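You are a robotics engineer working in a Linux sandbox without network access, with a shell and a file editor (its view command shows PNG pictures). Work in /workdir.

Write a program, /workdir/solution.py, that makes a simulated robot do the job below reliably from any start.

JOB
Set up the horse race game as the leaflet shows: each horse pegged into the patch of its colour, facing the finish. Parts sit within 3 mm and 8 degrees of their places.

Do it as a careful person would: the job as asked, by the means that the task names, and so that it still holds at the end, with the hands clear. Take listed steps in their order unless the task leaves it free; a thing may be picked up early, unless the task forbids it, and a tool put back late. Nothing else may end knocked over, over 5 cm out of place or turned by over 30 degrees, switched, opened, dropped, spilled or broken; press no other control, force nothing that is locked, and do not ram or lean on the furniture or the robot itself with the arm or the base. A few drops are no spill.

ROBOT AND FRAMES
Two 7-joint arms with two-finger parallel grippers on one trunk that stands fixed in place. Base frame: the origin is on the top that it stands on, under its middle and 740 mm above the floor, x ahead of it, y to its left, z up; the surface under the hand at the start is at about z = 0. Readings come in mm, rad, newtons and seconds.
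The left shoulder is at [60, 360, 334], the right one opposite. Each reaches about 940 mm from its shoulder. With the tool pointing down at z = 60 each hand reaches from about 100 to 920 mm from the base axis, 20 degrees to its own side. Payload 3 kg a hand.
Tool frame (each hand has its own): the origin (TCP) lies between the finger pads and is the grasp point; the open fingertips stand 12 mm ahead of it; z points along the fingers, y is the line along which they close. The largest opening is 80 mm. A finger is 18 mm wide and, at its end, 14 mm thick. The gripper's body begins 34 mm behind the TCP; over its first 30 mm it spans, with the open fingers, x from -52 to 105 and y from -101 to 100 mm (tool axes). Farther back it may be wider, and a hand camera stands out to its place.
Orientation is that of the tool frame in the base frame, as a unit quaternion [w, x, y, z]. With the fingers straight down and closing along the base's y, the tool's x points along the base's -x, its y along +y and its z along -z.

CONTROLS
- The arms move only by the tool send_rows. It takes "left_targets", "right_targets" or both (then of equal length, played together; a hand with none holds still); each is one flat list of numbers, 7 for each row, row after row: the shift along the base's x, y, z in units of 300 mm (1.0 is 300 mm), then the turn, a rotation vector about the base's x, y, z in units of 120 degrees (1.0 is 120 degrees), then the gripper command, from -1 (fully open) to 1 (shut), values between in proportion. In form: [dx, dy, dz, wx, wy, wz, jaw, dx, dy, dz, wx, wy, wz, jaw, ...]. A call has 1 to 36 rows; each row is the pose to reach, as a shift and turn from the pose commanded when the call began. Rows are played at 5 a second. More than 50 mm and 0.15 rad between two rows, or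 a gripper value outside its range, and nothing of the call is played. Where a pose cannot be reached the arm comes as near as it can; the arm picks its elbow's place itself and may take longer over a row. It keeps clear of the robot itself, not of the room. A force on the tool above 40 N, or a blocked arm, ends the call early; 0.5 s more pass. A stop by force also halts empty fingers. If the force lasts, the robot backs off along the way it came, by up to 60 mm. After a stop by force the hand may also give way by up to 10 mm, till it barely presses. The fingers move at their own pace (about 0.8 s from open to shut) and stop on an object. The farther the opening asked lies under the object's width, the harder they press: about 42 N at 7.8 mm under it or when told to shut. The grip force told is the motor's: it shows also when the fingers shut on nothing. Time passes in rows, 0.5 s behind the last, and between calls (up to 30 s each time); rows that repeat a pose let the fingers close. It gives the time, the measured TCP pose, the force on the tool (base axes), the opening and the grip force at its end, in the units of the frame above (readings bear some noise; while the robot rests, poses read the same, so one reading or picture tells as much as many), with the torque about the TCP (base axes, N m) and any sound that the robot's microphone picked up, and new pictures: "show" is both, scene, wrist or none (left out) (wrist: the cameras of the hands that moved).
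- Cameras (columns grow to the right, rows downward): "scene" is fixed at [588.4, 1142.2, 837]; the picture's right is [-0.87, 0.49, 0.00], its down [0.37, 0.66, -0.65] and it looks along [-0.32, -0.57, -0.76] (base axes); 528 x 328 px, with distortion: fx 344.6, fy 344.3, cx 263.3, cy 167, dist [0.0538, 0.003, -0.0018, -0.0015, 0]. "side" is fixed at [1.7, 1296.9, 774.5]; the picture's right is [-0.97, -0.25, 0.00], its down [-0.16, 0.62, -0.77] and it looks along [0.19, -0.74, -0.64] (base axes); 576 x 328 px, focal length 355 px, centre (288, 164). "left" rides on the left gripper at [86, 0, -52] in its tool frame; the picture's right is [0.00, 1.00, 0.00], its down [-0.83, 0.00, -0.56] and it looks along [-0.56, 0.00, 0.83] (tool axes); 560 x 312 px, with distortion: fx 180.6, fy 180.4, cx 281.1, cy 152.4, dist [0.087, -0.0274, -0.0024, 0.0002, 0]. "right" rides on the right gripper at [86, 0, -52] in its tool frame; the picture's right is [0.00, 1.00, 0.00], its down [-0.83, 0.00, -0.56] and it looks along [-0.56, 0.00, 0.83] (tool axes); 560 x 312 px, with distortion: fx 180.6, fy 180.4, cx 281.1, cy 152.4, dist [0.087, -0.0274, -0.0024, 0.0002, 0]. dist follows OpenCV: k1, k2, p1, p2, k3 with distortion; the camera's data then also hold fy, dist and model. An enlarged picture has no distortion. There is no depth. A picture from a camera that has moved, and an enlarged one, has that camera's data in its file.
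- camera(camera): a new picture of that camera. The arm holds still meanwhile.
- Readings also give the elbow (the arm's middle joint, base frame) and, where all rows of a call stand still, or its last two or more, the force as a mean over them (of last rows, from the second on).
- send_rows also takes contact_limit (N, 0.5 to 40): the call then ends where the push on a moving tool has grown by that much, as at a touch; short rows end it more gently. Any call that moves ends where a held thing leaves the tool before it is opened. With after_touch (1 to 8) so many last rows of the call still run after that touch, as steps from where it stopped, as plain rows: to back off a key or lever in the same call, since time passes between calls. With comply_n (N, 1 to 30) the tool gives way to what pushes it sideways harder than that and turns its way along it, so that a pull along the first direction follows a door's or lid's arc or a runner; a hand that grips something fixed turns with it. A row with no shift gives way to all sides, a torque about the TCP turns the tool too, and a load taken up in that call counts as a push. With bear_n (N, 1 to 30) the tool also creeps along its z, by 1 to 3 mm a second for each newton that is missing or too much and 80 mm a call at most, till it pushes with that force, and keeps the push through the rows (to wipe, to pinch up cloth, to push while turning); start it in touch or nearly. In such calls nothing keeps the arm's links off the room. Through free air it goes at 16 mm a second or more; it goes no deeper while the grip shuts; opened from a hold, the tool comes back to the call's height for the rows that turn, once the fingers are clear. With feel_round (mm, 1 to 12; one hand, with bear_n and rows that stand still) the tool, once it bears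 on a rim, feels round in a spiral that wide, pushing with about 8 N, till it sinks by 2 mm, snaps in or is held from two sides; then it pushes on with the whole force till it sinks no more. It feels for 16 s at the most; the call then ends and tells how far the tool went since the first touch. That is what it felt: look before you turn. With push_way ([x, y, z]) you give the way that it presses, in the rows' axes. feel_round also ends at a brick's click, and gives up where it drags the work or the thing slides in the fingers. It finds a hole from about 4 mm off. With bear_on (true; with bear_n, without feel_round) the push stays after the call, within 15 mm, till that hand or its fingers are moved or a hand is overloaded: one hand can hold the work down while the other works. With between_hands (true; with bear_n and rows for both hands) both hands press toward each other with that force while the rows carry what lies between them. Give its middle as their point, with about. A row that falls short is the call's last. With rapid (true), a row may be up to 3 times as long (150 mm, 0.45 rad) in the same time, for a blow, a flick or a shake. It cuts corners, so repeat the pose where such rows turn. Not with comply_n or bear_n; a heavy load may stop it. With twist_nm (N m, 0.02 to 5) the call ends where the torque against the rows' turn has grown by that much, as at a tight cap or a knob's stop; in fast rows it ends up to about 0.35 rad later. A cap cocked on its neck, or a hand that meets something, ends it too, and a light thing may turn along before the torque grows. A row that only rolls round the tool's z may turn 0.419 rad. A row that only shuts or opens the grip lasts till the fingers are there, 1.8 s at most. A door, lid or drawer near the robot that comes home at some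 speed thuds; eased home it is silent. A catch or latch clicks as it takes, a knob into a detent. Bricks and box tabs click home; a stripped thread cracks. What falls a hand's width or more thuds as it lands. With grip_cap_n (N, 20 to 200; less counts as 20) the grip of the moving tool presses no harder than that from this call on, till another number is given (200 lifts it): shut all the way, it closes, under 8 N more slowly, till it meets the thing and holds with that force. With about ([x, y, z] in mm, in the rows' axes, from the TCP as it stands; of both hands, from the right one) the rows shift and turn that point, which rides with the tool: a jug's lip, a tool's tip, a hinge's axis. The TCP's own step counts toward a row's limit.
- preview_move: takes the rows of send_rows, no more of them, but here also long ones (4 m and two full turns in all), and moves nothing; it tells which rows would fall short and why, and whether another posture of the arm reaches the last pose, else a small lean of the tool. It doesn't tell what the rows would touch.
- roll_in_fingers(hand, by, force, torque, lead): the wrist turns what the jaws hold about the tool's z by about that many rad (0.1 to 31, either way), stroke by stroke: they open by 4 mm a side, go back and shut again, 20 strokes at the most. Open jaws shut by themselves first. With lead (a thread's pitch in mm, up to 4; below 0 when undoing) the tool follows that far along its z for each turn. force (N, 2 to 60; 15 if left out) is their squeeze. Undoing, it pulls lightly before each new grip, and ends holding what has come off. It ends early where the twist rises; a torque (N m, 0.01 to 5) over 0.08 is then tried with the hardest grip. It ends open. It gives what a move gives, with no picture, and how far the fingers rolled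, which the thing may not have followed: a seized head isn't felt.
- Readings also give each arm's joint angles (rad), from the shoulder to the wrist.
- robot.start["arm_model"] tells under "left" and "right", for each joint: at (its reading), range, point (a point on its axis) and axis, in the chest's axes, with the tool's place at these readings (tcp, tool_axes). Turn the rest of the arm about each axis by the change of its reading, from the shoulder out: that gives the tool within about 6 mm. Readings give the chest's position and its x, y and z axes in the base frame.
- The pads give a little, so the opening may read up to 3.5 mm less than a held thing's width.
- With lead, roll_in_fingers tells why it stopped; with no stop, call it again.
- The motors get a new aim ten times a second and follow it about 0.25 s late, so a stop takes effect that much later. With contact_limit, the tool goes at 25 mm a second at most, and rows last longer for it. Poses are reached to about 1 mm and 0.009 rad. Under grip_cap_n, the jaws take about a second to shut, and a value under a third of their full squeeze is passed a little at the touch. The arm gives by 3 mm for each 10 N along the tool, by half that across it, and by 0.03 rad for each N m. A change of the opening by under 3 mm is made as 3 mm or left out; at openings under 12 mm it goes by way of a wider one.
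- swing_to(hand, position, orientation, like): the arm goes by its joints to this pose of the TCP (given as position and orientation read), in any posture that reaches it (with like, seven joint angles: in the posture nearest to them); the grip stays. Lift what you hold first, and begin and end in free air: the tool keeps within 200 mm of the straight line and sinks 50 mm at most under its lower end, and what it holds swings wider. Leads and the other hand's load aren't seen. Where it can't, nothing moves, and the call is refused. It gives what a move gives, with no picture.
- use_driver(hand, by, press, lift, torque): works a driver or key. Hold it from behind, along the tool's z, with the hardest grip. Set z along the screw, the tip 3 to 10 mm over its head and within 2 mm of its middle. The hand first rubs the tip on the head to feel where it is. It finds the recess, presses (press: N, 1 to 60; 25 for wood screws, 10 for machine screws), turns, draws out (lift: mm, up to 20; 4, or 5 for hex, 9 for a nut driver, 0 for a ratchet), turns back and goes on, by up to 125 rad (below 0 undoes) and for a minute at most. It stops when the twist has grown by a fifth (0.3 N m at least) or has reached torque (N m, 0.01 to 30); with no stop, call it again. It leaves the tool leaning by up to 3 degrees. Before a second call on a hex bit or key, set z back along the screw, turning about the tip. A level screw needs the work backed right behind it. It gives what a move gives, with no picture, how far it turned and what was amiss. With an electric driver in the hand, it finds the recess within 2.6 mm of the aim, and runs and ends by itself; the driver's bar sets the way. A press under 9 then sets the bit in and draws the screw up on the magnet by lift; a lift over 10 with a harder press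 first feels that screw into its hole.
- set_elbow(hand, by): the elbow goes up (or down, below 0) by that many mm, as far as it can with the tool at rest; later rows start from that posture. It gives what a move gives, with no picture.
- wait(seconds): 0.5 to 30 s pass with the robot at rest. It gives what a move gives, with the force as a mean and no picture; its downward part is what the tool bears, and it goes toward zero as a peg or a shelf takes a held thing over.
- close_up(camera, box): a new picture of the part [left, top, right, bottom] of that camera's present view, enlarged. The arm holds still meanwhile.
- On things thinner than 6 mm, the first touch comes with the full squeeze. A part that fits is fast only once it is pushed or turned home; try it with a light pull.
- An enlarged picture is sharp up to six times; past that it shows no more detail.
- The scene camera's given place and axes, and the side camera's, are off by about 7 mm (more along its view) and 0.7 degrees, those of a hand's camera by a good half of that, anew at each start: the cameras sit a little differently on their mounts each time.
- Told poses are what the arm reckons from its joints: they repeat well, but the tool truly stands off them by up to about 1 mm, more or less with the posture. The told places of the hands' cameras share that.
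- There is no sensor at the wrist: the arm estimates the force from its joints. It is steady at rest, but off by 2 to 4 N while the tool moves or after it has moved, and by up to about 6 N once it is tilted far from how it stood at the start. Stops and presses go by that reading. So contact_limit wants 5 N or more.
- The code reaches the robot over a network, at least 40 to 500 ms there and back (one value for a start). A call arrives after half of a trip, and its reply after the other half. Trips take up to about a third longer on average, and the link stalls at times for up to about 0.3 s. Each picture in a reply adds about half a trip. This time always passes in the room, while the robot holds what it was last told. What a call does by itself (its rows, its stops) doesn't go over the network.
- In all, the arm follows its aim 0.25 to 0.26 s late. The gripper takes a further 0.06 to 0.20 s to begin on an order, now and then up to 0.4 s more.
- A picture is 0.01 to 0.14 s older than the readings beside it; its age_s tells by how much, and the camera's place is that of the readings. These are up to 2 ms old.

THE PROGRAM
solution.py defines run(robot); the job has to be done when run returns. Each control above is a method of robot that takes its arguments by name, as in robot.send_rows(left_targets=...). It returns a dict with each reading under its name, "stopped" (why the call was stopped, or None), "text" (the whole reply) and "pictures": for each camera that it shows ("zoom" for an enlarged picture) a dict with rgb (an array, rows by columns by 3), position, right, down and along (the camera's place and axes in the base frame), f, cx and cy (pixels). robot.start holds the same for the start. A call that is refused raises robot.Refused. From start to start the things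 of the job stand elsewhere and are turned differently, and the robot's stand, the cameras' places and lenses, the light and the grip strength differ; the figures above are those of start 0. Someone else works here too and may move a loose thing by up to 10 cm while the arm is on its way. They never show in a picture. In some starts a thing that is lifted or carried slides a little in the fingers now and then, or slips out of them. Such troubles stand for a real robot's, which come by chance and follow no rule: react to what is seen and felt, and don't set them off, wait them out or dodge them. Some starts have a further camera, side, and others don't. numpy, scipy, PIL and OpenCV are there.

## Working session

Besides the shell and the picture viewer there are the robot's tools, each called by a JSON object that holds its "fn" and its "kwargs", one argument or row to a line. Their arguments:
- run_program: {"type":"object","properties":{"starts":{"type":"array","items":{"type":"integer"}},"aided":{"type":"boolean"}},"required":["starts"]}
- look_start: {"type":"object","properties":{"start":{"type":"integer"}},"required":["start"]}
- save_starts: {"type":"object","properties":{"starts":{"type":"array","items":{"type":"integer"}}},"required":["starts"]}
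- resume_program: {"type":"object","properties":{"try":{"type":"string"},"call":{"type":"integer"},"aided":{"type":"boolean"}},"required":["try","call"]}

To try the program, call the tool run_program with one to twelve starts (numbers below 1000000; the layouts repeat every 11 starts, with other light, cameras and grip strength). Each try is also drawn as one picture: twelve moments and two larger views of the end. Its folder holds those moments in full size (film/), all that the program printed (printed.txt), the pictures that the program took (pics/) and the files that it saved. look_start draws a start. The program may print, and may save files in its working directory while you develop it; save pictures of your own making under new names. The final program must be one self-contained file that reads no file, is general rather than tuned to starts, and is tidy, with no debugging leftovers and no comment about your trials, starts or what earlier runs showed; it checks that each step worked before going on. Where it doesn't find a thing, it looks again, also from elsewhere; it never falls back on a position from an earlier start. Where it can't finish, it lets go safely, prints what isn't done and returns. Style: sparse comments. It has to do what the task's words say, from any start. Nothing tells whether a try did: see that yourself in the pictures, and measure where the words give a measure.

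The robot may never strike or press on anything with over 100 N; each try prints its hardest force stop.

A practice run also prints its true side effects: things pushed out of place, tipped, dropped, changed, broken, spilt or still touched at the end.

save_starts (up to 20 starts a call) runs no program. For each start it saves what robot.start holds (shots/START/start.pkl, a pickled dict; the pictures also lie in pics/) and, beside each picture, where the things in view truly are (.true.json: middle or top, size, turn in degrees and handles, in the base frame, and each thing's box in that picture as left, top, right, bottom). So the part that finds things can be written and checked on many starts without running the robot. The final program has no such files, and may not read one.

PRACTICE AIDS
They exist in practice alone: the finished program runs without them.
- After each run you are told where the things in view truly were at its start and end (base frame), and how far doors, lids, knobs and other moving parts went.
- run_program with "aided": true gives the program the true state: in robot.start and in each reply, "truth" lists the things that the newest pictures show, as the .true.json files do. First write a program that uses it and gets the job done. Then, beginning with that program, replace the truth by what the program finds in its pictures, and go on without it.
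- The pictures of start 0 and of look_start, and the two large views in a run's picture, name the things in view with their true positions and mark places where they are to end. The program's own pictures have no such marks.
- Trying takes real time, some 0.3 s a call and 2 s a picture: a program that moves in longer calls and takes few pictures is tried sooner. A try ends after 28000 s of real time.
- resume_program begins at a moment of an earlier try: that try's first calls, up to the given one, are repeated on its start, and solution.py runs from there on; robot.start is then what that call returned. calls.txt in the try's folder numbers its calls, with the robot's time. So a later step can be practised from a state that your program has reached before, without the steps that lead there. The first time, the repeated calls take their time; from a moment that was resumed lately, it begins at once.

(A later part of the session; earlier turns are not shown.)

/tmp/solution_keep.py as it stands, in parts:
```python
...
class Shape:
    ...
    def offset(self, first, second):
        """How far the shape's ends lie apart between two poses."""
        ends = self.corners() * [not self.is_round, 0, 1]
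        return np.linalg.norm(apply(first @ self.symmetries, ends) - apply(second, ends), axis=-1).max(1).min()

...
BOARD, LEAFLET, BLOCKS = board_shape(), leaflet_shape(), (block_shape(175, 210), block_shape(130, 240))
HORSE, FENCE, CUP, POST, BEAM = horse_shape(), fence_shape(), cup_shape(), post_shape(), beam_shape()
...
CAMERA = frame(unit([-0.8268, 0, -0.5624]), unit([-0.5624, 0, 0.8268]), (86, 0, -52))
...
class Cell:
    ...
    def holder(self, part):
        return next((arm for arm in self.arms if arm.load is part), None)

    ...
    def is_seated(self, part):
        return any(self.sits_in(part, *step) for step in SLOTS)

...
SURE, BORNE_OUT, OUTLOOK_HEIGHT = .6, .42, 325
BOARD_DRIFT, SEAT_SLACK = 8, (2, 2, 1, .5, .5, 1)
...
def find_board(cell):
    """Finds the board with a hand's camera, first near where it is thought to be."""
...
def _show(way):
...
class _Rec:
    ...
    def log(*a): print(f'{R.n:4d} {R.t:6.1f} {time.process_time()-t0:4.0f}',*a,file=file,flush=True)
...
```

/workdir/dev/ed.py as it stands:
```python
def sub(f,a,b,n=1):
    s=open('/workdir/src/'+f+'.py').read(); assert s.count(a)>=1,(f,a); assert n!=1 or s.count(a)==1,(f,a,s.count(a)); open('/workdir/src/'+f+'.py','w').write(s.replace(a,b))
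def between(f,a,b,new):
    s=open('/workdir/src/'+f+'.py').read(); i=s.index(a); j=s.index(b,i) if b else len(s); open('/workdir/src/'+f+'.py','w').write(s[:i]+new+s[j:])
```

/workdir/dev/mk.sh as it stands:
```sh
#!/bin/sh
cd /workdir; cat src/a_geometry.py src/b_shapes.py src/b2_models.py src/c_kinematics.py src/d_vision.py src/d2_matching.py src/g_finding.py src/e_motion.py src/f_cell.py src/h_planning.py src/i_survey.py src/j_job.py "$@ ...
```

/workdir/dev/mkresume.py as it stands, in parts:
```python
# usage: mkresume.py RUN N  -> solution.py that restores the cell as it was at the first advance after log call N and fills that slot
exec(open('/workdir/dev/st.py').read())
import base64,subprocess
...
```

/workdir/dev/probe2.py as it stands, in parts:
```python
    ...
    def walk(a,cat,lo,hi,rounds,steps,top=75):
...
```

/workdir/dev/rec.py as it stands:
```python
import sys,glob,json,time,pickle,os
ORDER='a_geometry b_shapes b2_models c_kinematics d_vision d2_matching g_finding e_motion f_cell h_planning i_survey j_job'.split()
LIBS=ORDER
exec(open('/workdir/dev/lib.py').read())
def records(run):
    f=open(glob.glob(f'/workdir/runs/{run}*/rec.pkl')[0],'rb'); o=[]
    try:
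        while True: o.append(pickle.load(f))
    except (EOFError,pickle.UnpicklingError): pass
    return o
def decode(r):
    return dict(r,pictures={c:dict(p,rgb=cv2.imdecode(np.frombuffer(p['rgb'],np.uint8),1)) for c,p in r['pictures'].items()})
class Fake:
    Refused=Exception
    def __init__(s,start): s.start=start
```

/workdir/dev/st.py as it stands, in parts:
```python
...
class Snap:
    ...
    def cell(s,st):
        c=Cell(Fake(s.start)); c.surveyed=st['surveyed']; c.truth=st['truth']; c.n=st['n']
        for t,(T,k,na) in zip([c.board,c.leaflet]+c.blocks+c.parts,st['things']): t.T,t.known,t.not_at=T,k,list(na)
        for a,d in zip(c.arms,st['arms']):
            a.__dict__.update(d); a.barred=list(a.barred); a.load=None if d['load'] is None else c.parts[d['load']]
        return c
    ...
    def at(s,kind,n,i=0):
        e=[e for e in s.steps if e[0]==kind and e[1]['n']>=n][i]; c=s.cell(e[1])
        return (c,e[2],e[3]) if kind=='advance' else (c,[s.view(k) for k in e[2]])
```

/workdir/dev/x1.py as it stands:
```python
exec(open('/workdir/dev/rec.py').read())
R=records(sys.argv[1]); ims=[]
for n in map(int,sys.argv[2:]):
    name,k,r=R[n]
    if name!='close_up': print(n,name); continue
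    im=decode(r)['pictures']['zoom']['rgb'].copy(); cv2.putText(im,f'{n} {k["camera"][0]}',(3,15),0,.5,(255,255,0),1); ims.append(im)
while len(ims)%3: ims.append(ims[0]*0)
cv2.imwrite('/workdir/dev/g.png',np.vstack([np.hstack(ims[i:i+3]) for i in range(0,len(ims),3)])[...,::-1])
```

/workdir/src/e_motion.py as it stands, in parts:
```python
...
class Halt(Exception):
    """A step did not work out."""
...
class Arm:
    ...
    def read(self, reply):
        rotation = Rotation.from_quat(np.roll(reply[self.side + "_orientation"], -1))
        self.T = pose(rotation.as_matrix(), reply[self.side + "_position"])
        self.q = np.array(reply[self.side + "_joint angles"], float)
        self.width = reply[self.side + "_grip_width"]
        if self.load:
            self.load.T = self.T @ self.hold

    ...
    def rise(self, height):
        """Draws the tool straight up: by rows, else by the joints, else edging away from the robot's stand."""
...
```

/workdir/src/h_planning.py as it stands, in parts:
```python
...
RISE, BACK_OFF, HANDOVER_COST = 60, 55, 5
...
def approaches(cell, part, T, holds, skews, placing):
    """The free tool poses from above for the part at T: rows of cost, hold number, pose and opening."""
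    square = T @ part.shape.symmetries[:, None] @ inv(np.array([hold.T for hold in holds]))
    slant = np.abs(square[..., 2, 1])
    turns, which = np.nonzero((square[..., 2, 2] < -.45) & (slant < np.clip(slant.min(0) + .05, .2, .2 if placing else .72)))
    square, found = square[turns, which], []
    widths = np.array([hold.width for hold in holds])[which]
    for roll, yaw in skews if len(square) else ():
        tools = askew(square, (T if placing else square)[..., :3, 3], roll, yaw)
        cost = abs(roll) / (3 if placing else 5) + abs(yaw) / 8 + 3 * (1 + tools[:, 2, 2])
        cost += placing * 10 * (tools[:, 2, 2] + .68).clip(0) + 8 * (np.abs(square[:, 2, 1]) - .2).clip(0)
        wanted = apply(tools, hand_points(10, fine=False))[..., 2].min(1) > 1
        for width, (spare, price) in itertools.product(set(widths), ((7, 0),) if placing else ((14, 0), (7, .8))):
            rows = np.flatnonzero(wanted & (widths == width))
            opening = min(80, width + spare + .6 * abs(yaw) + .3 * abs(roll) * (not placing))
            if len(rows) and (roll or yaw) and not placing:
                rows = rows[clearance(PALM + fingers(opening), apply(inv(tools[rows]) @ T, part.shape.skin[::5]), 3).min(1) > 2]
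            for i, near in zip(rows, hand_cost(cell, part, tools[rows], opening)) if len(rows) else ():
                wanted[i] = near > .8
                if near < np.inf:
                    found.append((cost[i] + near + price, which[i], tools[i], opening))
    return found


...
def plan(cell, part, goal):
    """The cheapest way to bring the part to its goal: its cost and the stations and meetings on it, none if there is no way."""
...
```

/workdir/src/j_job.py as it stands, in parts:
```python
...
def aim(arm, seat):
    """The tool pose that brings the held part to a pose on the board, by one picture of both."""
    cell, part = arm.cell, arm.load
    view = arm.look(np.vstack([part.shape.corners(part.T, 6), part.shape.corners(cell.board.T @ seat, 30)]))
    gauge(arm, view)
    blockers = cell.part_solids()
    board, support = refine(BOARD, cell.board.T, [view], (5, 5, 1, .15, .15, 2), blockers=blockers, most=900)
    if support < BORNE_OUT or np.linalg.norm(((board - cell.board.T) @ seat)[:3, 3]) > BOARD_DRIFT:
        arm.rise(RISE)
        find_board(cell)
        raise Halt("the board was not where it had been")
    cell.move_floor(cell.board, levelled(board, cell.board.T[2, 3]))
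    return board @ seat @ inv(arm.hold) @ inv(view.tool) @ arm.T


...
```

```bash
cd /workdir; grep -n -B14 -A14 "passed its limit" runs/063_start1210/log.txt | cut -c1-190; echo ------; n=$(grep -n "did not go in" runs/063_start1217/log.txt | head -1 | cut -d: -f1); sed -n "$((n-32)),$((n+75))p" runs/063_start1217/log.txt | grep -v -E "tour|search" | cut -c1-175
```

```text
183- 306  539.3  174     fit aim board 0.79 [ 1.  -1.3 -0.1  0.  -0.  -0.1] yaw -91.4 tilt 0.0 
184- 308  542.6  174     gauge 0.70 0.70 0.70 0.61 0.65 0.70 0.64 0.63 n8 0.70  [0.1 0.2 0.3] [ 0.1 -0.  -0. ] tilt 0.3 
185- 308  542.6  174     fit aim board 0.78 [ 0.   0.1  0.2  0.  -0.   0. ] yaw -91.4 tilt 0.0 
186- 309  545.4  174    rows l 7 [200.4 623.7  46.7] F [1.  1.2 3. ] w 10.0  the force on the tool changed by as much as was a
187- 310  545.4  174     gauge 0.69 0.65 0.65 0.63 0.67 0.65 0.65 n7 0.69  [0.  0.1 0. ] [ 0.2 -0.1  0. ] tilt 0.3 
188- 310  545.4  174    INSERT True -0.6 [ 0.3  0.4 -0.7]
189- 313  549.1  174     seat fence True True 0.67 0.57 0.54 0.50 
190- 313  549.1  174 ===  fence [  24. -122.    0.]
191- 313  549.1  181  plan fence [112.1 222.9   5. ] NO WAY
192- 313  549.1  181 MAKE ROOM fence [112.1 222.9   5. ]
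193- 313  549.1  183   hindrance []
194- 313  549.1  198 SHOVE fence [112.1 222.9   5. ] right tilt 0 [105.7 191.1  21. ] [ 38.9 -37.4   0. ]
195- 323  592.5  199     fit inspect fence 0.67 [-0.8 -0.2  0.1  0.  -0.   0.3] yaw 52.4 tilt 90.0 
196- 325  597.4  199    rows r 5 [105.5 191.3  22.5] F [-2.1 -0.5  1.5] w 0.0  the force on the tool changed by as much as was a
197: 326  600.5  199    rows r 4 [139.4 158.3  22.3] F [ 1.  -0.3  2.6] w 0.0  the force on the tool passed its limit at 40 N (t
198- 327  601.8  199   shoved to [146.  189.9   5. ] 
199- 327  601.8  199 HUNT fence
200- 332  603.8  199 tour [array([331.6,  -3. , 379.9])]
201- 337  607.5  200 tour [array([396. , 225. , 379.2])]
202- 337  607.5  200     seat fence False False 0.07 0.15 0.12 0.14 
203- 337  607.5  203    search fence [(0.96, 140, 195, 5), (0.96, 140, 195, 5), (0.61, 148, 188, 20), (0.56, 152, 187, 5), (0.32, 264, 75, 5)]
204- 337  607.5  203 stock; missing [] True
205- 337  607.5  203  found fence [140.  194.8   5. ] tilt 90 0 
206- 337  607.5  207  plan fence [140.  194.8   5. ] 13.5 [r c1.3 tilt0 roll-0 at[30. -8. 18.] w20+14] <meet [493. 352. 188.] w8> [l c5.6 tilt15 roll0 at[24.  0. 19.] w8+7]
207- 337  607.5  207   pick
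208- 342  624.5  209     fit inspect fence 0.67 [-0.3  0.5 -0.2  0.   0.  -0.2] yaw 52.7 tilt 90.0 
209- 344  629.4  209    closed True 19.2 20
210- 346  630.7  209     gauge 0.63 0.63 0.63 0.52 0.63 0.63 0.63 0.63 n8 0.63  [0.4 0.2 0.3] [ 0.1 -0.5  0.5] tilt 90.1 
211- 346  630.7  212  plan fence [139.3 194.4  64.2] 10.8 <meet [493. 351. 188.] w8> [l c5.6 tilt15 roll0 at[24.  0. 19.] w8+7]
------
 177  267.9  109     gauge 0.55 0.58 0.58 0.57 0.58 0.58 0.55 0.57 n8 0.58  [ 0.1 -0.2 -0. ] [-0.1  0.5 -0.3] tilt 0.5 
 177  267.9  109     fit aim board 0.64 [ 0.  -0.   0.   0.   0.  -0.1] yaw -89.8 tilt 0.0 
 178  269.9  109    rows l 7 [425.4 511.7  53.5] F [-0.5  0.3  0. ] w 9.9  the force on the tool changed by as much as was a
 179  272.9  109    rows l 2 [425.  511.5  44.2] F [-0.6  0.9  0.7] w 9.9  it sank and bears again, or is held from two side
 180  272.9  109     gauge 0.61 0.44 0.47 0.50 0.65 0.60 0.49 n7 0.65  [ 0.2 -0.3 -0.7] [-0.1  0.3  0.1] tilt 0.6 
 180  272.9  109    INSERT True 0.4 [ 0.4 -0.4  0.3]
 183  275.5  110     seat red horse True True 0.61 0.39 0.49 0.41 
 183  275.5  110 ===  black horse [-68. -90.   0.]
 183  275.5  113  plan black horse [177.3 647.    6.3] 20.6 [l c2.5 tilt15 roll-3 at[ -6. -13.  15.] w30+14] <meet [394. 319. 187.] w10> [r c6.9 tilt31 roll-8 at[17.  0. 31.] 
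 183  275.5  113   pick
 187  283.9  113     fit inspect horse 0.63 [ 1.3  1.1 -0.6 -0.   0.   0.4] yaw 147.9 tilt 93.0 
 189  288.9  113    closed True 31.5 30.5
 191  290.0  113     gauge 0.76 0.76 0.76 0.76 0.76 0.76 0.77 0.76 n8 0.77  [ 0.3 -1.2 -0. ] [-0.1  0.1  1.3] tilt 92.5 
 191  290.0  116  plan black horse [178.7 648.4  65.4] 13.9 <meet [394. 319. 188.] w10> [r c6.9 tilt31 roll-8 at[17.  0. 31.] w10+7]
 191  290.0  116   hand_over
 200  309.6  117     gauge 0.68 0.68 0.68 0.68 0.68 0.68 0.67 0.68 n8 0.68  [ 0.5 -1.2 -0.2] [-0.2 -0.1  1.3] tilt 49.1 
 201  309.6  117     fit hand_over horse 0.82 [-0.1 -0.1  0.2  0.2  0.  -0.1] yaw -147.2 tilt 49.3 
 203  314.0  117    closed True 9.9 10
 207  321.9  117     gauge 0.74 0.76 0.76 0.76 0.76 0.76 0.76 0.76 n8 0.76  [ 0.5  0.2 -0.6] [-0.2 -0.2 -0.4] tilt 48.8 
 207  321.9  118  plan black horse [391.8 307.6 178.2] 6.9 [r c6.9 tilt31 roll-8 at[17. -0. 30.] w11+7]
 207  321.9  118   place
 213  334.8  120     gauge 0.79 0.78 0.78 0.78 0.77 0.62 0.68 0.80 n8 0.80  [ 0.7 -0.3 -0.4] [ 0.4 -0.2  0.2] tilt 8.8 
 213  334.8  120     fit aim board 0.86 [-1.  -0.4  0.4 -0.1 -0.  -0. ] yaw -89.8 tilt 0.1 
 215  337.2  120     gauge 0.72 0.71 0.71 0.71 0.69 0.58 0.53 0.73 n8 0.73  [ 0.5 -0.2 -0.3] [ 0.3 -0.3 -0. ] tilt 8.1 
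 215  337.2  120     fit aim board 0.85 [ 0.1  0.1  0.3 -0.1 -0.   0. ] yaw -89.8 tilt 0.1 
 216  338.5  120    INSERT False 31.0 [ 0.5  0.  30.8]
 218  339.4  121     gauge 0.71 0.71 0.71 0.71 0.69 0.56 0.58 0.72 n8 0.72  [ 0.5 -0.1 -0.3] [ 0.2 -0.3 -0.1] tilt 8.0 
 218  339.4  121     fit aim board 0.85 [-0.  -0.1  0.2 -0.1 -0.  -0. ] yaw -89.8 tilt 0.1 
 219  340.7  121    INSERT False 31.0 [ 0.4  0.1 30.8]
 221  341.7  121     gauge 0.67 0.69 0.70 0.68 0.69 0.54 0.56 0.72 n8 0.72  [ 0.8 -0.1 -0.5] [ 0.2 -0.3 -0. ] tilt 8.1 
 221  341.7  121     fit aim board 0.85 [ 0.1  0.   0.2 -0.1 -0.  -0. ] yaw -89.8 tilt 0.1 
 222  343.0  121    INSERT False 31.2 [ 0.4  0.1 31. ]
 223  344.2  121 HALT in place the black horse did not go in
 223  344.2  124  plan black horse [246.7 448.  126.3] 23.2 <meet [390. 289. 200.] w50> <meet [385. 316. 182.] w10> [r c11.5 tilt31 roll8 at[ 4. -0. 29.] w10+7]
 223  344.2  124   hand_over
 232  359.9  125     gauge 0.74 0.76 0.76 0.75 0.75 0.75 0.75 0.75 n8 0.76  [ 1.1  0.3 -0.4] [-0.3 -0.1 -0.6] tilt 63.2 
 233  359.9  125     fit hand_over horse 0.74 [ 0.7  0.9 -0.2  0.3 -0.  -0.7] yaw -158.5 tilt 63.5 
 235  365.0  125    closed True 49.9 50
 242  377.5  127     gauge 0.74 0.60 0.65 0.65 0.65 0.62 0.61 0.60 n8 0.74  [ 0.  -0.1  0.1] [ 0.1  0.  -1.3] tilt 64.0 
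 242  377.5  130  plan black horse [398.1 305.9 187. ] 16.4 <meet [381. 320. 181.] w10> <meet [390. 288. 195.] w10> [l c3.5 tilt45 roll0 at[-13.  -0.  26.] w10+7]
 242  377.5  130   hand_over
 251  394.7  131     gauge 0.73 0.60 0.59 0.63 0.63 0.60 0.59 0.73 n8 0.73  [-0.  -0.1  0. ] [ 0.1  0.2 -1.3] tilt 81.7 
 252  394.7  131     fit hand_over horse 0.67 [-0.7 -0.3 -0.5 -0.7  0.1  0.2] yaw -131.7 tilt 81.5 
 254  399.4  131    closed True 9.9 10
 258  407.2  132     gauge 0.78 0.78 0.77 0.78 0.71 0.78 0.77 0.78 n8 0.78  [-0.3  0.  -0.2] [-0.   0.1  0.2] tilt 81.6 
 258  407.2  134  plan black horse [393.8 310.7 183.1] 9.7 <meet [390. 286. 194.] w10> [l c2.7 tilt45 roll0 at[-16.  -0.  29.] w10+7]
 258  407.2  134   hand_over
 264  417.3  134     gauge 0.72 0.72 0.72 0.69 0.72 0.72 0.73 0.63 n8 0.73  [-0.  -0.1 -0.3] [0.1 0.3 0.3] tilt 6.5 
 265  417.3  134     fit hand_over horse 0.60 [ 0.2  0.6  0.7 -0.3  0.   0.1] yaw -90.2 tilt 6.8 
 267  421.7  134    closed True 9.9 10
 274  434.2  136     gauge 0.64 0.64 0.64 0.64 0.65 0.53 0.54 0.64 n8 0.65  [ 0.3 -0.   0.8] [-0.2 -0.  -0.5] tilt 6.6 
 274  434.2  136  plan black horse [390.6 304.1 173. ] 2.7 [l c2.7 tilt45 roll-0 at[-17.  -0.  29.] w11+7]
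 274  434.2  136   place
 278  440.1  136     gauge 0.62 0.62 0.62 0.63 0.62 0.55 0.54 0.62 n8 0.63  [0.1 0.  1. ] [-0.1 -0.1 -0.5] tilt 0.1 
 278  440.1  136     fit aim board 0.56 [ 0.7  0.6 -0.1  0.   0.  -0.1] yaw -89.9 tilt 0.0 
 280  443.0  137     gauge 0.60 0.59 0.59 0.60 0.60 0.52 0.53 0.59 n8 0.60  [-0.   0.1  1. ] [-0.2 -0.1 -0.8] tilt 0.1 
 280  443.0  137     fit aim board 0.59 [ 0.2  0.1 -0.1  0.  -0.   0. ] yaw -89.9 tilt 0.0 
 281  445.6  137    rows l 7 [244.9 465.1  51.1] F [-0.3 -0.4  0.8] w 9.9  the force on the tool changed by as much as was a
 282  445.6  137     gauge 0.62 0.57 0.58 0.61 0.59 0.58 0.55 n7 0.62  [0.1 0.1 0.7] [-0.2 -0.1 -0.7] tilt 0.4 
 282  445.6  137    INSERT True 0.0 [-0.2  0.2  0. ]
 285  448.1  137     seat black horse True True 0.55 0.44 0.44 0.49 
 285  448.1  137 ===  orange horse [-132.  -54.    0.]
 285  448.1  138  plan orange horse [399.8 637.7  34.7] 2.9 [l c0.6 tilt30 roll0 at[-0.  0. 22.] w10+14] [l c2.3 tilt30 roll0 at[-0.  0. 22.] w10+7]
 285  448.1  138   pick
 290  456.1  138     fit inspect horse 0.58 [ 0.2  1.1 -0.4 -0.   0.1 -1.2] yaw -89.9 tilt 0.1 
 292  460.3  138    closed True 9.9 10
 294  461.5  139     gauge 0.63 0.67 0.66 0.67 0.66 0.66 0.59 0.59 n8 0.67  [-0.2 -0.2  0.7] [-0.1 -0.  -0.2] tilt 0.2 
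 294  461.5  139  plan orange horse [399.  636.5  94. ] 2.2 [l c2.2 tilt30 roll0 at[-1.  0. 23.] w11+7]
 294  461.5  139   place
 297  464.5  141     gauge 0.49 0.61 0.62 0.62 0.63 0.61 0.51 0.51 n68 0.63 SLID [1.3 0.2 3.5] [-0.4  9.   0.1] tilt 9.3 
 297  464.5  141     fit aim board 0.42 [ 0.   0.5 -0.3 -0.1 -0.   0.3] yaw -89.6 tilt 0.1 
 298  467.9  144  plan orange horse [281.3 510.3  95.3] 12.6 <meet [301. 317. 196.] w50> <meet [298. 294. 183.] w10> [l c1.5 tilt45 roll0 at[-10.  -0.  23.] w10+7]
 298  467.9  144   hand_over
 300  472.7  144   REFUSED swing_to left [300.9 317.  196.1] it found no way there; nothing moved
 309  489.4  145     gauge 0.59 0.67 0.66 0.68 0.62 0.67 0.68 0.68 n8 0.68 SLID [-1.5 -0.3 -2. ] [ 0.1 -7.  -0.3] tilt 64.0 
 309  489.4  145  plan orange horse [299.2 309.5 191.2] 2.4 [l c2.4 tilt32 roll-0 at[-2.  0. 23.] w11+7]
 309  489.4  145   place
 317  510.1  150     gauge 0.49 0.58 0.61 0.57 0.59 0.57 0.57 0.50 n68 0.67 SLID [4.8 0.3 2.1] [-0.  13.  -0.2] tilt 13.0 
 317  510.1  150     fit aim board 0.42 [ 0.2 -0.1  0.1 -0.1 -0.1 -0. ] yaw -89.6 tilt 0.1 
 325  520.2  155 board [334.8 380.1  22. ] -89.8
 325  520.2  155 HALT in place the board was not where it had been
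 325  520.2  158  plan orange horse [330.2 583.6 310.7] 12.6 <meet [300. 317. 196.] w50> <meet [298. 293. 183.] w10> [l c1.5 tilt45 roll0 at[-10.  -0.  23.] w10+7]
 325  520.2  158   hand_over
 327  529.0  158   REFUSED swing_to left [299.9 317.2 195.8] it found no way there; nothing moved
 336  545.5  159     gauge 0.55 0.57 0.58 0.57 0.43 0.61 0.47 0.68 n8 0.68 SLID [-4.7 -0.3 -2.2] [  0.  -12.7   0.1] tilt 64.5 
 336  545.5  159  plan orange horse [297.9 309.7 191.3] 2.4 [l c2.4 tilt32 roll-0 at[-2.  0. 23.] w11+7]
 336  545.5  159   place
 344  566.4  161     gauge 0.54 0.58 0.59 0.58 0.58 0.58 0.58 0.53 n8 0.59  [-0.   0.1  0.5] [ 0.1  0.1 -0.3] tilt 0.2 
 344  566.4  161     fit aim board 0.41 [ 0.6  1.1 -0.  -0.1 -0.1  0.1] yaw -89.7 tilt 0.1 
 351  573.6  166 board [335.  380.2  22. ] -89.8
 351  573.6  166 HALT in place the board was not where it had been
 351  573.6  166  plan orange horse [330.5 581.1 316.1] 2.4 [l c2.4 tilt32 roll0 at[-2. -0. 24.] w11+7]
 351  573.6  166   place
 356  585.7  167     gauge 0.53 0.60 0.60 0.60 0.61 0.61 0.60 0.54 n8 0.61 SLID [1.5 0.2 2. ] [ 0.   6.4 -0.1] tilt 6.6 
 356  585.7  167     fit aim board 0.42 [ 0.6  0.9 -0.2 -0.1 -0.1  0.1] yaw -89.7 tilt 0.2 
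 363  592.7  171 board [335.2 380.   22. ] -89.8
 363  592.7  171 HALT in place the board was not where it had been
 363  592.7  174  plan orange horse [330.5 580.3 313.9] 12.6 <meet [301. 316. 196.] w50> <meet [298. 293. 183.] w10> [l c1.5 tilt45 roll0 at[-10.  -0.  23.] w10+7]
 363  592.7  174   hand_over
 365  600.7  174   REFUSED swing_to left [300.9 316.  196.1] it found no way there; nothing moved
 374  617.4  175     gauge 0.59 0.68 0.68 0.68 0.63 0.68 0.68 0.68 n8 0.68 SLID [-1.7 -0.2 -1.9] [ 0.  -6.7 -0. ] tilt 64.1 
 374  617.4  175  plan orange horse [298.9 308.2 191.4] 2.4 [l c2.4 tilt32 roll0 at[-2.  0. 23.] w11+7]
```

```bash
cd /workdir; python3 - <<'E'
exec(open('/workdir/dev/rec.py').read())
R=records('063_start1210')
for n in (325,326):
    name,k,r=R[n]; print(np.round(np.array(k['right_targets']).reshape(-1,7)[:,:3]*300,1).tolist(),k.get('contact_limit')); print([l[:400] for l in r['text'].split('\n') if l.startswith(('stopped','right_pos','right_force','right_j','right_el','heard'))])
E
n=$(grep -n " 374  617.4" runs/063_start1217/log.txt | head -1 | cut -d: -f1); sed -n "$((n+2)),$((n+42))p" runs/063_start1217/log.txt | grep -v -E "tour|search" | cut -c1-150;  python3 dev/x1.py 063_start1217 294 297 317 344 356 278
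```

```text
[[0.0, 0.0, -2.0], [0.1, 0.0, -4.0], [0.1, 0.1, -6.0], [0.1, 0.1, -8.0], [0.1, 0.1, -10.0]] 6
['right_position: [105.5, 191.3, 22.5]', 'right_force: [-2.1, -0.5, 1.5]', 'right_joint angles: [1.382, 0.583, 0.093, 2.169, -0.134, 0.389, -0.25]', 'right_elbow: [97.9, -120.1, 552.0]', "stopped in row 4 (right hand): the force on the tool changed by as much as was asked; the commanded pose now lies on the row's line, as far along as the tool got"]
[[-0.0, 0.0, -2.0], [13.0, -12.5, -2.0], [25.9, -25.0, -2.0], [38.9, -37.4, -2.0]] 18
['right_position: [139.4, 158.3, 22.3]', 'right_force: [1.0, -0.3, 2.6]', 'right_joint angles: [1.302, 0.536, 0.096, 2.272, -0.138, 0.337, -0.316]', 'right_elbow: [113.9, -134.0, 564.2]', 'stopped in row 4 (right hand): the force on the tool passed its limit at 40 N (the readings are from after the stop); the commanded pose is now the measured one']
 374  617.4  175   place
 382  638.4  177     gauge 0.53 0.61 0.60 0.61 0.61 0.61 0.60 0.52 n8 0.61 SLID [1.4 0.2 2. ] [-0.   6.7 -0.1] tilt 6.8 
 382  638.4  177     fit aim board 0.42 [ 0.6  1.3 -0.2 -0.1 -0.1  0.1] yaw -89.7 tilt 0.1 
 383  639.9  180  plan orange horse [280.8 509.5  95.5] 12.6 <meet [301. 317. 196.] w50> <meet [298. 294. 183.] w10> [l c1.5 tilt45 roll0 at[-10.  -0.
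 383  639.9  180   hand_over
 393  664.4  183     gauge 0.58 0.68 0.68 0.68 0.60 0.68 0.68 0.68 n8 0.68 SLID [-1.4 -0.2 -2.1] [-0.  -6.9 -0. ] tilt 64.3 
 393  664.4  183  plan orange horse [299.3 309.8 191.2] 2.4 [l c2.4 tilt32 roll0 at[-2.  0. 23.] w11+7]
 393  664.4  183   place
 401  685.7  187     gauge 0.51 0.59 0.60 0.58 0.59 0.59 0.50 0.51 n68 0.68 SLID [4.7 0.3 2.3] [-0.1 12.9  0.1] tilt 12.9 
 401  685.7  187     fit aim board 0.42 [-0.1  0.   0.1 -0.1 -0.1 -0. ] yaw -89.7 tilt 0.1 
 409  695.9  192 board [335.  380.2  22. ] -89.8
 409  695.9  192 HALT in place the board was not where it had been
 409  695.9  192 SET ASIDE
 414  716.0  196 HUNT orange horse
 426  723.2  197     seat orange horse False False 0.00 0.00 0.00 0.00 
 426  723.2  198 stock; missing [] True
 426  723.2  198  found orange horse [519.  677.8   6.3] tilt 93 0 
 426  723.2  201  plan orange horse [519.  677.8   6.3] 17.4 [l c0.2 tilt3 roll-3 at[-3. 13. 15.] w30+14] <meet [310. 307. 189.] w50> <meet [385. 294.
 426  723.2  201   pick
 430  731.3  201     fit inspect horse 0.69 [-0.4  0.7 -0.   0.1 -0.  -0.3] yaw 132.4 tilt 92.9 
 432  735.7  201    closed True 31.7 30.5
 434  736.8  202     gauge 0.69 0.69 0.69 0.69 0.69 0.69 0.69 0.69 n8 0.69  [-1.1 -1.5  0. ] [ 0.1 -0.1 -1.2] tilt 92.8 
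 434  736.8  205  plan orange horse [517.7 675.9  65.6] 13.0 <meet [311. 306. 188.] w50> <meet [385. 294. 183.] w10> [l c1.5 tilt45 roll0 at[-10.  -0.
 434  736.8  205   hand_over
 444  755.4  206     gauge 0.67 0.67 0.67 0.67 0.67 0.67 0.67 0.67 n8 0.67  [-1.4 -1.5  0.4] [ 0.1  0.  -1.3] tilt 111.7 
 445  755.4  206     fit hand_over horse 0.86 [ 0.3  0.2 -0.3 -0.2  0.1  0. ] yaw 146.8 tilt 111.7 
 447  760.6  206    closed True 49.5 50
 451  768.0  207     gauge 0.85 0.85 0.85 0.64 0.66 0.85 0.85 0.85 n8 0.85  [-0.1 -0.   0.5] [-0.1 -0.3 -0.8] tilt 110.7 
 451  768.0  209  plan orange horse [303.7 296.7 186.4] 7.3 <meet [385. 294. 184.] w10> [l c1.5 tilt45 roll0 at[-10.  -0.  23.] w10+7]
 451  768.0  209   hand_over
 459  784.5  210     gauge 0.85 0.85 0.86 0.69 0.66 0.85 0.86 0.85 n8 0.86  [-0.1 -0.   0.6] [-0.3 -0.4 -0.9] tilt 71.0 
 460  784.5  210     fit hand_over horse 0.58 [ 1.1  2.6  0.3 -0.1 -0.1 -0.1] yaw -32.8 tilt 71.0 
 462  788.9  210    closed True 9.9 10
 468  801.2  211     gauge 0.63 0.65 0.65 0.65 0.64 0.65 0.65 0.65 n8 0.65  [-0.2 -0.5  0.5] [ 0.1 -0.1  0.1] tilt 70.7 
 468  801.2  211  plan orange horse [396.5 305.8 187.5] 1.6 [l c1.6 tilt45 roll0 at[-10.  -0.  23.] w11+7]
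 468  801.2  211   place
```

View /workdir/dev/g.png

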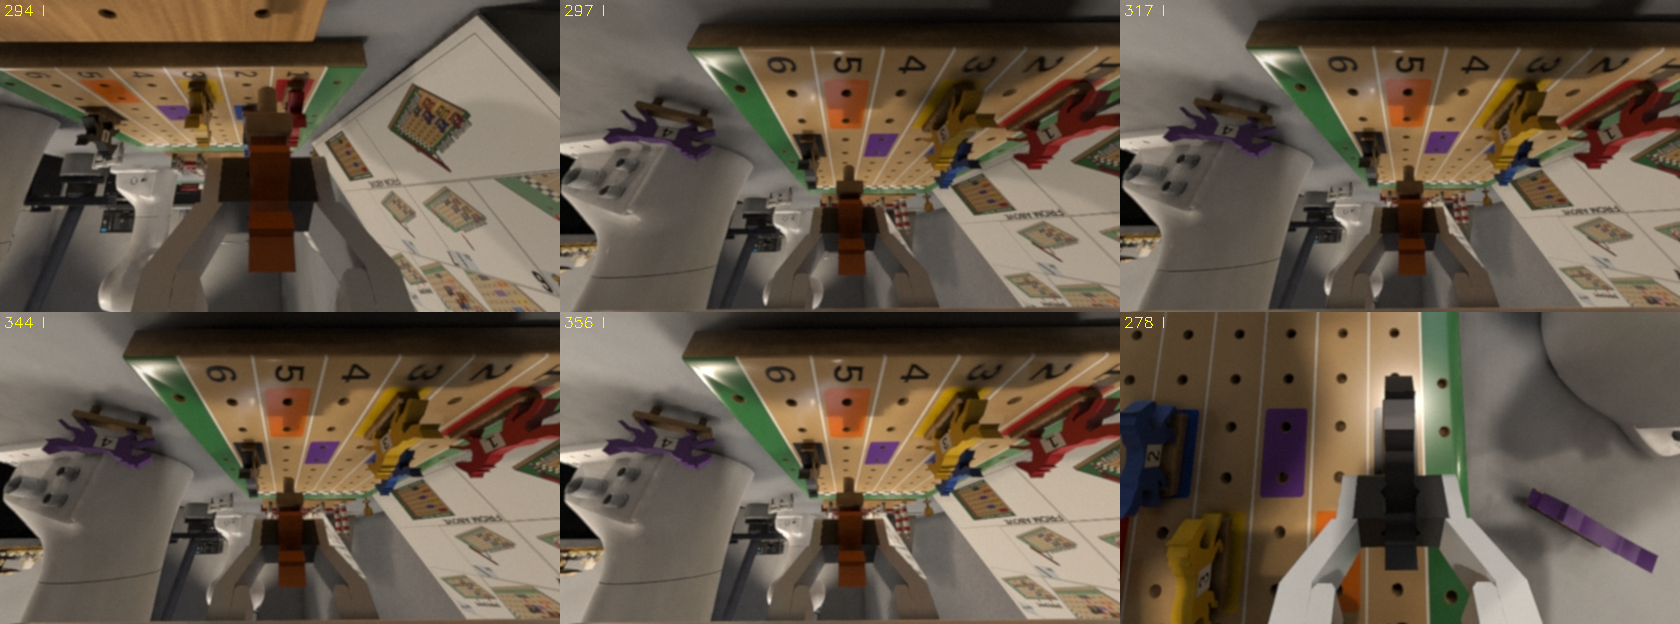

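```bash
cd /workdir; python3 - <<'E'
exec(open('/workdir/dev/rec.py').read())
import re,collections
out=[]
for d in sorted(glob.glob('/workdir/runs/04[2-9]*')+glob.glob('/workdir/runs/051*')+glob.glob('/workdir/runs/063*')):
    if not os.path.exists(d+'/rec.pkl'): continue
    R=records(d.split('/')[-1]); cur=None; name=''
    for l in open(d+'/log.txt'):
        w=l.split()
        if len(w)<4 or not w[0].isdigit(): continue
        if w[3]=='===': name=w[5] if w[5]=='horse' else w[4]
        if w[3]=='place': cur=dict(run=d[-13:],name=name,sup=[],ins=[],slid=0,down=None,halt=0); out.append(cur)
        elif w[3] in('plan','pick','hand_over','==='): cur=None
        elif cur is None: continue
        elif w[3:6]==['fit','aim','board']:
            cur['sup'].append(float(w[6])); e=R[int(w[0])]
            if e[0]=='close_up':
                p=e[2]['pictures']['zoom']
                prev=[x for x in R[1:int(w[0])] if not isinstance(x[2],str) and 'left_position' in x[2]][-1][2]
                Rm=Rotation.from_quat(np.roll(prev[e[1]['camera']+'_orientation'],-1)).as_matrix()
                cur['down']=-(Rm@CAMERA[:3,2])[2]
        elif w[3]=='INSERT': cur['ins'].append(w[4]=='True')
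        elif 'SLID' in l: cur['slid']+=1
        elif 'HALT' in l: cur['halt']+=1
out=[o for o in out if o['down'] is not None]
for nm in('horse','fence','cup','post','beam'):
  for lo,hi in((-1,.3),(.3,.55),(.55,.75),(.75,.9),(.9,1.1)):
    s=[o for o in out if lo<=o['down']<hi and o['name']==nm]
    if s: print(nm,lo,hi,len(s),'sup p5/med',np.round(np.percentile([min(o['sup']) for o in s],[0,5,50]),2),'first ok %.2f'%np.mean([o['ins'][:1]==[True] for o in s]),'ok %.2f'%np.mean([True in o['ins'] for o in s]),'slid %.2f'%np.mean([o['slid']>0 for o in s]),'halt',sum(o['halt']>0 for o in s))
E
```

```text
horse -1 0.3 1 sup p5/med [0.47 0.47 0.47] first ok 1.00 ok 1.00 slid 1.00 halt 0
horse 0.3 0.55 29 sup p5/med [0.41 0.42 0.53] first ok 0.62 ok 0.62 slid 0.38 halt 4
horse 0.55 0.75 126 sup p5/med [0.45 0.5  0.68] first ok 0.87 ok 0.87 slid 0.17 halt 1
horse 0.75 0.9 82 sup p5/med [0.51 0.59 0.71] first ok 1.00 ok 1.00 slid 0.02 halt 1
horse 0.9 1.1 179 sup p5/med [0.53 0.62 0.75] first ok 0.94 ok 0.94 slid 0.09 halt 1
fence 0.3 0.55 9 sup p5/med [0.55 0.55 0.59] first ok 0.67 ok 0.67 slid 0.33 halt 0
fence 0.55 0.75 27 sup p5/med [0.48 0.57 0.7 ] first ok 0.85 ok 0.85 slid 0.15 halt 0
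fence 0.75 0.9 95 sup p5/med [0.5  0.58 0.74] first ok 0.88 ok 0.89 slid 0.20 halt 0
fence 0.9 1.1 190 sup p5/med [0.46 0.55 0.72] first ok 0.76 ok 0.76 slid 0.29 halt 0
cup 0.3 0.55 10 sup p5/med [0.48 0.48 0.58] first ok 1.00 ok 1.00 slid 0.10 halt 0
cup 0.55 0.75 7 sup p5/med [0.55 0.57 0.65] first ok 0.86 ok 0.86 slid 0.57 halt 0
cup 0.75 0.9 34 sup p5/med [0.54 0.58 0.76] first ok 0.97 ok 0.97 slid 0.03 halt 1
cup 0.9 1.1 12 sup p5/med [0.66 0.68 0.76] first ok 1.00 ok 1.00 slid 0.00 halt 0
post -1 0.3 5 sup p5/med [0.57 0.58 0.7 ] first ok 1.00 ok 1.00 slid 0.00 halt 0
post 0.3 0.55 9 sup p5/med [0.61 0.64 0.73] first ok 1.00 ok 1.00 slid 0.00 halt 0
post 0.55 0.75 35 sup p5/med [0.5  0.53 0.7 ] first ok 1.00 ok 1.00 slid 0.11 halt 0
post 0.75 0.9 78 sup p5/med [0.5  0.56 0.7 ] first ok 0.99 ok 1.00 slid 0.03 halt 0
post 0.9 1.1 12 sup p5/med [0.56 0.57 0.74] first ok 0.92 ok 0.92 slid 0.08 halt 1
beam -1 0.3 5 sup p5/med [0.47 0.49 0.64] first ok 0.80 ok 1.00 slid 0.40 halt 0
beam 0.55 0.75 1 sup p5/med [0.68 0.68 0.68] first ok 1.00 ok 1.00 slid 0.00 halt 0
beam 0.75 0.9 62 sup p5/med [0.47 0.5  0.64] first ok 0.97 ok 0.98 slid 0.06 halt 0
```

```bash
cd /workdir; cp -r src src_bak19; python3 - <<'E'
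exec(open('/workdir/dev/ed.py').read())
sub('h_planning','''        cost += placing * 10 * (tools[:, 2, 2] + .68).clip(0) + 8 * (np.abs(square[:, 2, 1]) - .2).clip(0)
''','''        grazing = (part.shape is HORSE) * ((tools @ CAMERA)[:, 2, 2] + .62).clip(0)
        cost += placing * 10 * ((tools[:, 2, 2] + .68).clip(0) + grazing) + 8 * (np.abs(square[:, 2, 1]) - .2).clip(0)
''')
sub('j_job','''    if support < BORNE_OUT or np.linalg.norm(((board - cell.board.T) @ seat)[:3, 3]) > BOARD_DRIFT:
        arm.rise(RISE)
        find_board(cell)
        raise Halt("the board was not where it had been")
''','''    if support < BORNE_OUT - .07 * cell.board.doubts or np.linalg.norm(((board - cell.board.T) @ seat)[:3, 3]) > BOARD_DRIFT:
        before = cell.board.T
        arm.rise(RISE)
        find_board(cell)
        cell.board.doubts = int(BOARD.offset(before, cell.board.T) < BOARD_DRIFT)
        raise Halt("the board had to be looked for again")
''')
E
diff -r src src_bak19 | grep -c '^[<>]'; awk 'length>132{print FILENAME": "FNR}' src/*.py
cat > /tmp/cmp.py <<'E'
exec(open('/workdir/dev/st.py').read())
for run in sys.argv[1:]:
    S=Snap(run); log=open(S.dir+'/log.txt').read().split('\n')
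    for e in S.steps:
        if e[0]=='advance' and 'horse' in e[2]:
            c=S.cell(e[1]); p=[p for p in c.parts if p.name==e[2]][0]
            if c.holder(p) or not p.known or c.is_seated(p): continue
            old=[l for l in log if l.split()[:1]==[str(e[1]['n'])] and ' plan ' in l]
            if not old: continue
            new=_show(plan(c,p,c.board.T@e[3])); o=old[0][old[0].index(']')+2:]
            if o!=new: print(run[-9:],e[2],'\n   old',o[:170],'\n   new',new[:170],flush=True)
E
(timeout 500 python3 /tmp/cmp.py 063_start1217 063_start1210 048_start1431 048_start1433 > /tmp/c1.txt 2>&1 &); timeout 500 python3 /tmp/cmp.py 063_start1212 048_start1434 048_start1438 048_start1440 > /tmp/c2.txt 2>&1; sleep 20; cat /tmp/c1.txt /tmp/c2.txt | cut -c1-185
```

```text
9
start1217 blue horse 
   old 2.4 [l c0.6 tilt30 roll-0 at[ 0. -0. 22.] w10+14] [l c1.8 tilt30 roll0 at[ 0. -0. 22.] w10+7] 
   new 2.4 [l c0.6 tilt30 roll0 at[-0.  0. 22.] w10+14] [l c1.8 tilt30 roll0 at[-0.  0. 22.] w10+7]
start1217 orange horse 
   old 2.9 [l c0.6 tilt30 roll0 at[-0.  0. 22.] w10+14] [l c2.3 tilt30 roll0 at[-0.  0. 22.] w10+7] 
   new 2.9 [l c0.6 tilt30 roll-0 at[ 0. -0. 22.] w10+14] [l c2.3 tilt30 roll0 at[ 0. -0. 22.] w10+7]
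start1431 purple horse 
   old 16.7 [l c4.9 tilt15 roll-3 at[ -6. -13.  15.] w30+14] <meet [402. 230. 257.] w10> [r c0.6 tilt30 roll0 at[17. -0. 31.] w10+7] 
   new 16.8 [l c4.9 tilt15 roll-3 at[ -6. -13.  15.] w30+14] <meet [391. 234. 188.] w10> [r c1.3 tilt45 roll0 at[13.  0. 27.] w10+7]
start1433 blue horse 
   old 2.0 [l c1.3 tilt0 roll-0 at[10.  0. 28.] w10+14] [l c0.0 tilt0 roll0 at[10.  0. 28.] w10+7] 
   new 2.0 [l c0.2 tilt0 roll0 at[-0. -0. 30.] w62+14] [l c0.0 tilt0 roll0 at[-0. -0. 30.] w62+7]
start1433 purple horse 
   old 1.3 [r c0.9 tilt15 roll0 at[ 0.  0. 22.] w10+14] [r c0.4 tilt15 roll0 at[ 0.  0. 22.] w10+7] 
   new 1.7 [r c1.3 tilt0 roll0 at[ 0.  0. 22.] w10+14] [r c0.4 tilt0 roll0 at[ 0.  0. 22.] w10+7]
start1434 black horse 
   old 4.9 [l c1.1 tilt45 roll0 at[-0.  0. 22.] w62+14] [l c2.3 tilt45 roll0 at[-0.  0. 22.] w62+7] 
   new 4.9 [l c1.1 tilt45 roll0 at[-0. -0. 25.] w62+14] [l c2.3 tilt45 roll0 at[-0. -0. 25.] w62+7]
start1438 black horse 
   old 4.5 [r c0.7 tilt30 roll-0 at[-0. -0. 22.] w62+14] [r c2.3 tilt30 roll0 at[-0. -0. 22.] w62+7] 
   new 4.5 [r c0.7 tilt30 roll-0 at[-0. -0. 25.] w62+14] [r c2.3 tilt30 roll0 at[-0. -0. 25.] w62+7]
start1438 purple horse 
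   old 10.9 [r c7.0 tilt15 roll-0 at[ 0.  1. 26.] w62+14] [r c2.1 tilt15 roll0 at[ 0.  1. 26.] w62+7] 
   new 10.8 [r c7.2 tilt15 roll-0 at[ 0.  0. 25.] w62+14] [r c2.1 tilt15 roll0 at[ 0.  0. 25.] w62+7]
start1440 red horse 
   old 1.9 [r c0.9 tilt0 roll0 at[10.  0. 24.] w10+14] [r c0.6 tilt0 roll0 at[10.  0. 24.] w10+7] 
   new 1.3 [r c0.7 tilt15 roll0 at[ 0.  0. 22.] w10+14] [r c0.6 tilt15 roll0 at[ 0.  0. 22.] w10+7]
```

```bash
cd /workdir; python3 - <<'E'
exec(open('/workdir/dev/st.py').read())
S=Snap('063_start1217'); c,name,slot=S.at('advance',285); p=[p for p in c.parts if p.name==name][0]
w=plan(c,p,c.board.T@slot); print(name,_show(w),[(s.T@CAMERA)[2,2].round(2) for s in w[1]])
E
sh dev/mk.sh; python3 -c "import solution" && echo ok; python3 - <<'E'
import ast,re
src=open('/workdir/solution.py').read(); t=ast.parse(src)
names=[n.name for n in ast.walk(t) if isinstance(n,(ast.FunctionDef,ast.ClassDef))]
for n in t.body:
    if isinstance(n,ast.Assign): names+=[x.id for g in n.targets for x in ast.walk(g) if isinstance(x,ast.Name)]
    if isinstance(n,(ast.Import,ast.ImportFrom)): names+=[a.asname or a.name for a in n.names]
print('unused:',[n for n in names if len(re.findall(r'\b'+re.escape(n)+r'\b',src))<2])
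E
head -22 solution.py; cp solution.py dev/solution_064.py
```

```text
orange horse 2.9 [l c0.6 tilt30 roll-0 at[ 0. -0. 22.] w10+14] [l c2.3 tilt30 roll0 at[ 0. -0. 22.] w10+7] [np.float64(-1.0), np.float64(-1.0)]
ok
unused: ['run']
"""Sets up the horse race game: horses, fences, cup, posts and beam, in the leaflet's order."""
import functools
import heapq
import itertools
from collections import deque, namedtuple

import cv2
import numpy as np
from scipy.optimize import least_squares
from scipy.spatial.transform import Rotation

# ---------------------------------------------------------------- geometry (mm, 4x4 poses)

EYE = np.eye(4)


def unit(v):
    v = np.asarray(v, float)
    return v / np.maximum(np.linalg.norm(v, axis=-1, keepdims=True), 1e-9)


def pose(R=np.eye(3), p=(0, 0, 0)):
```

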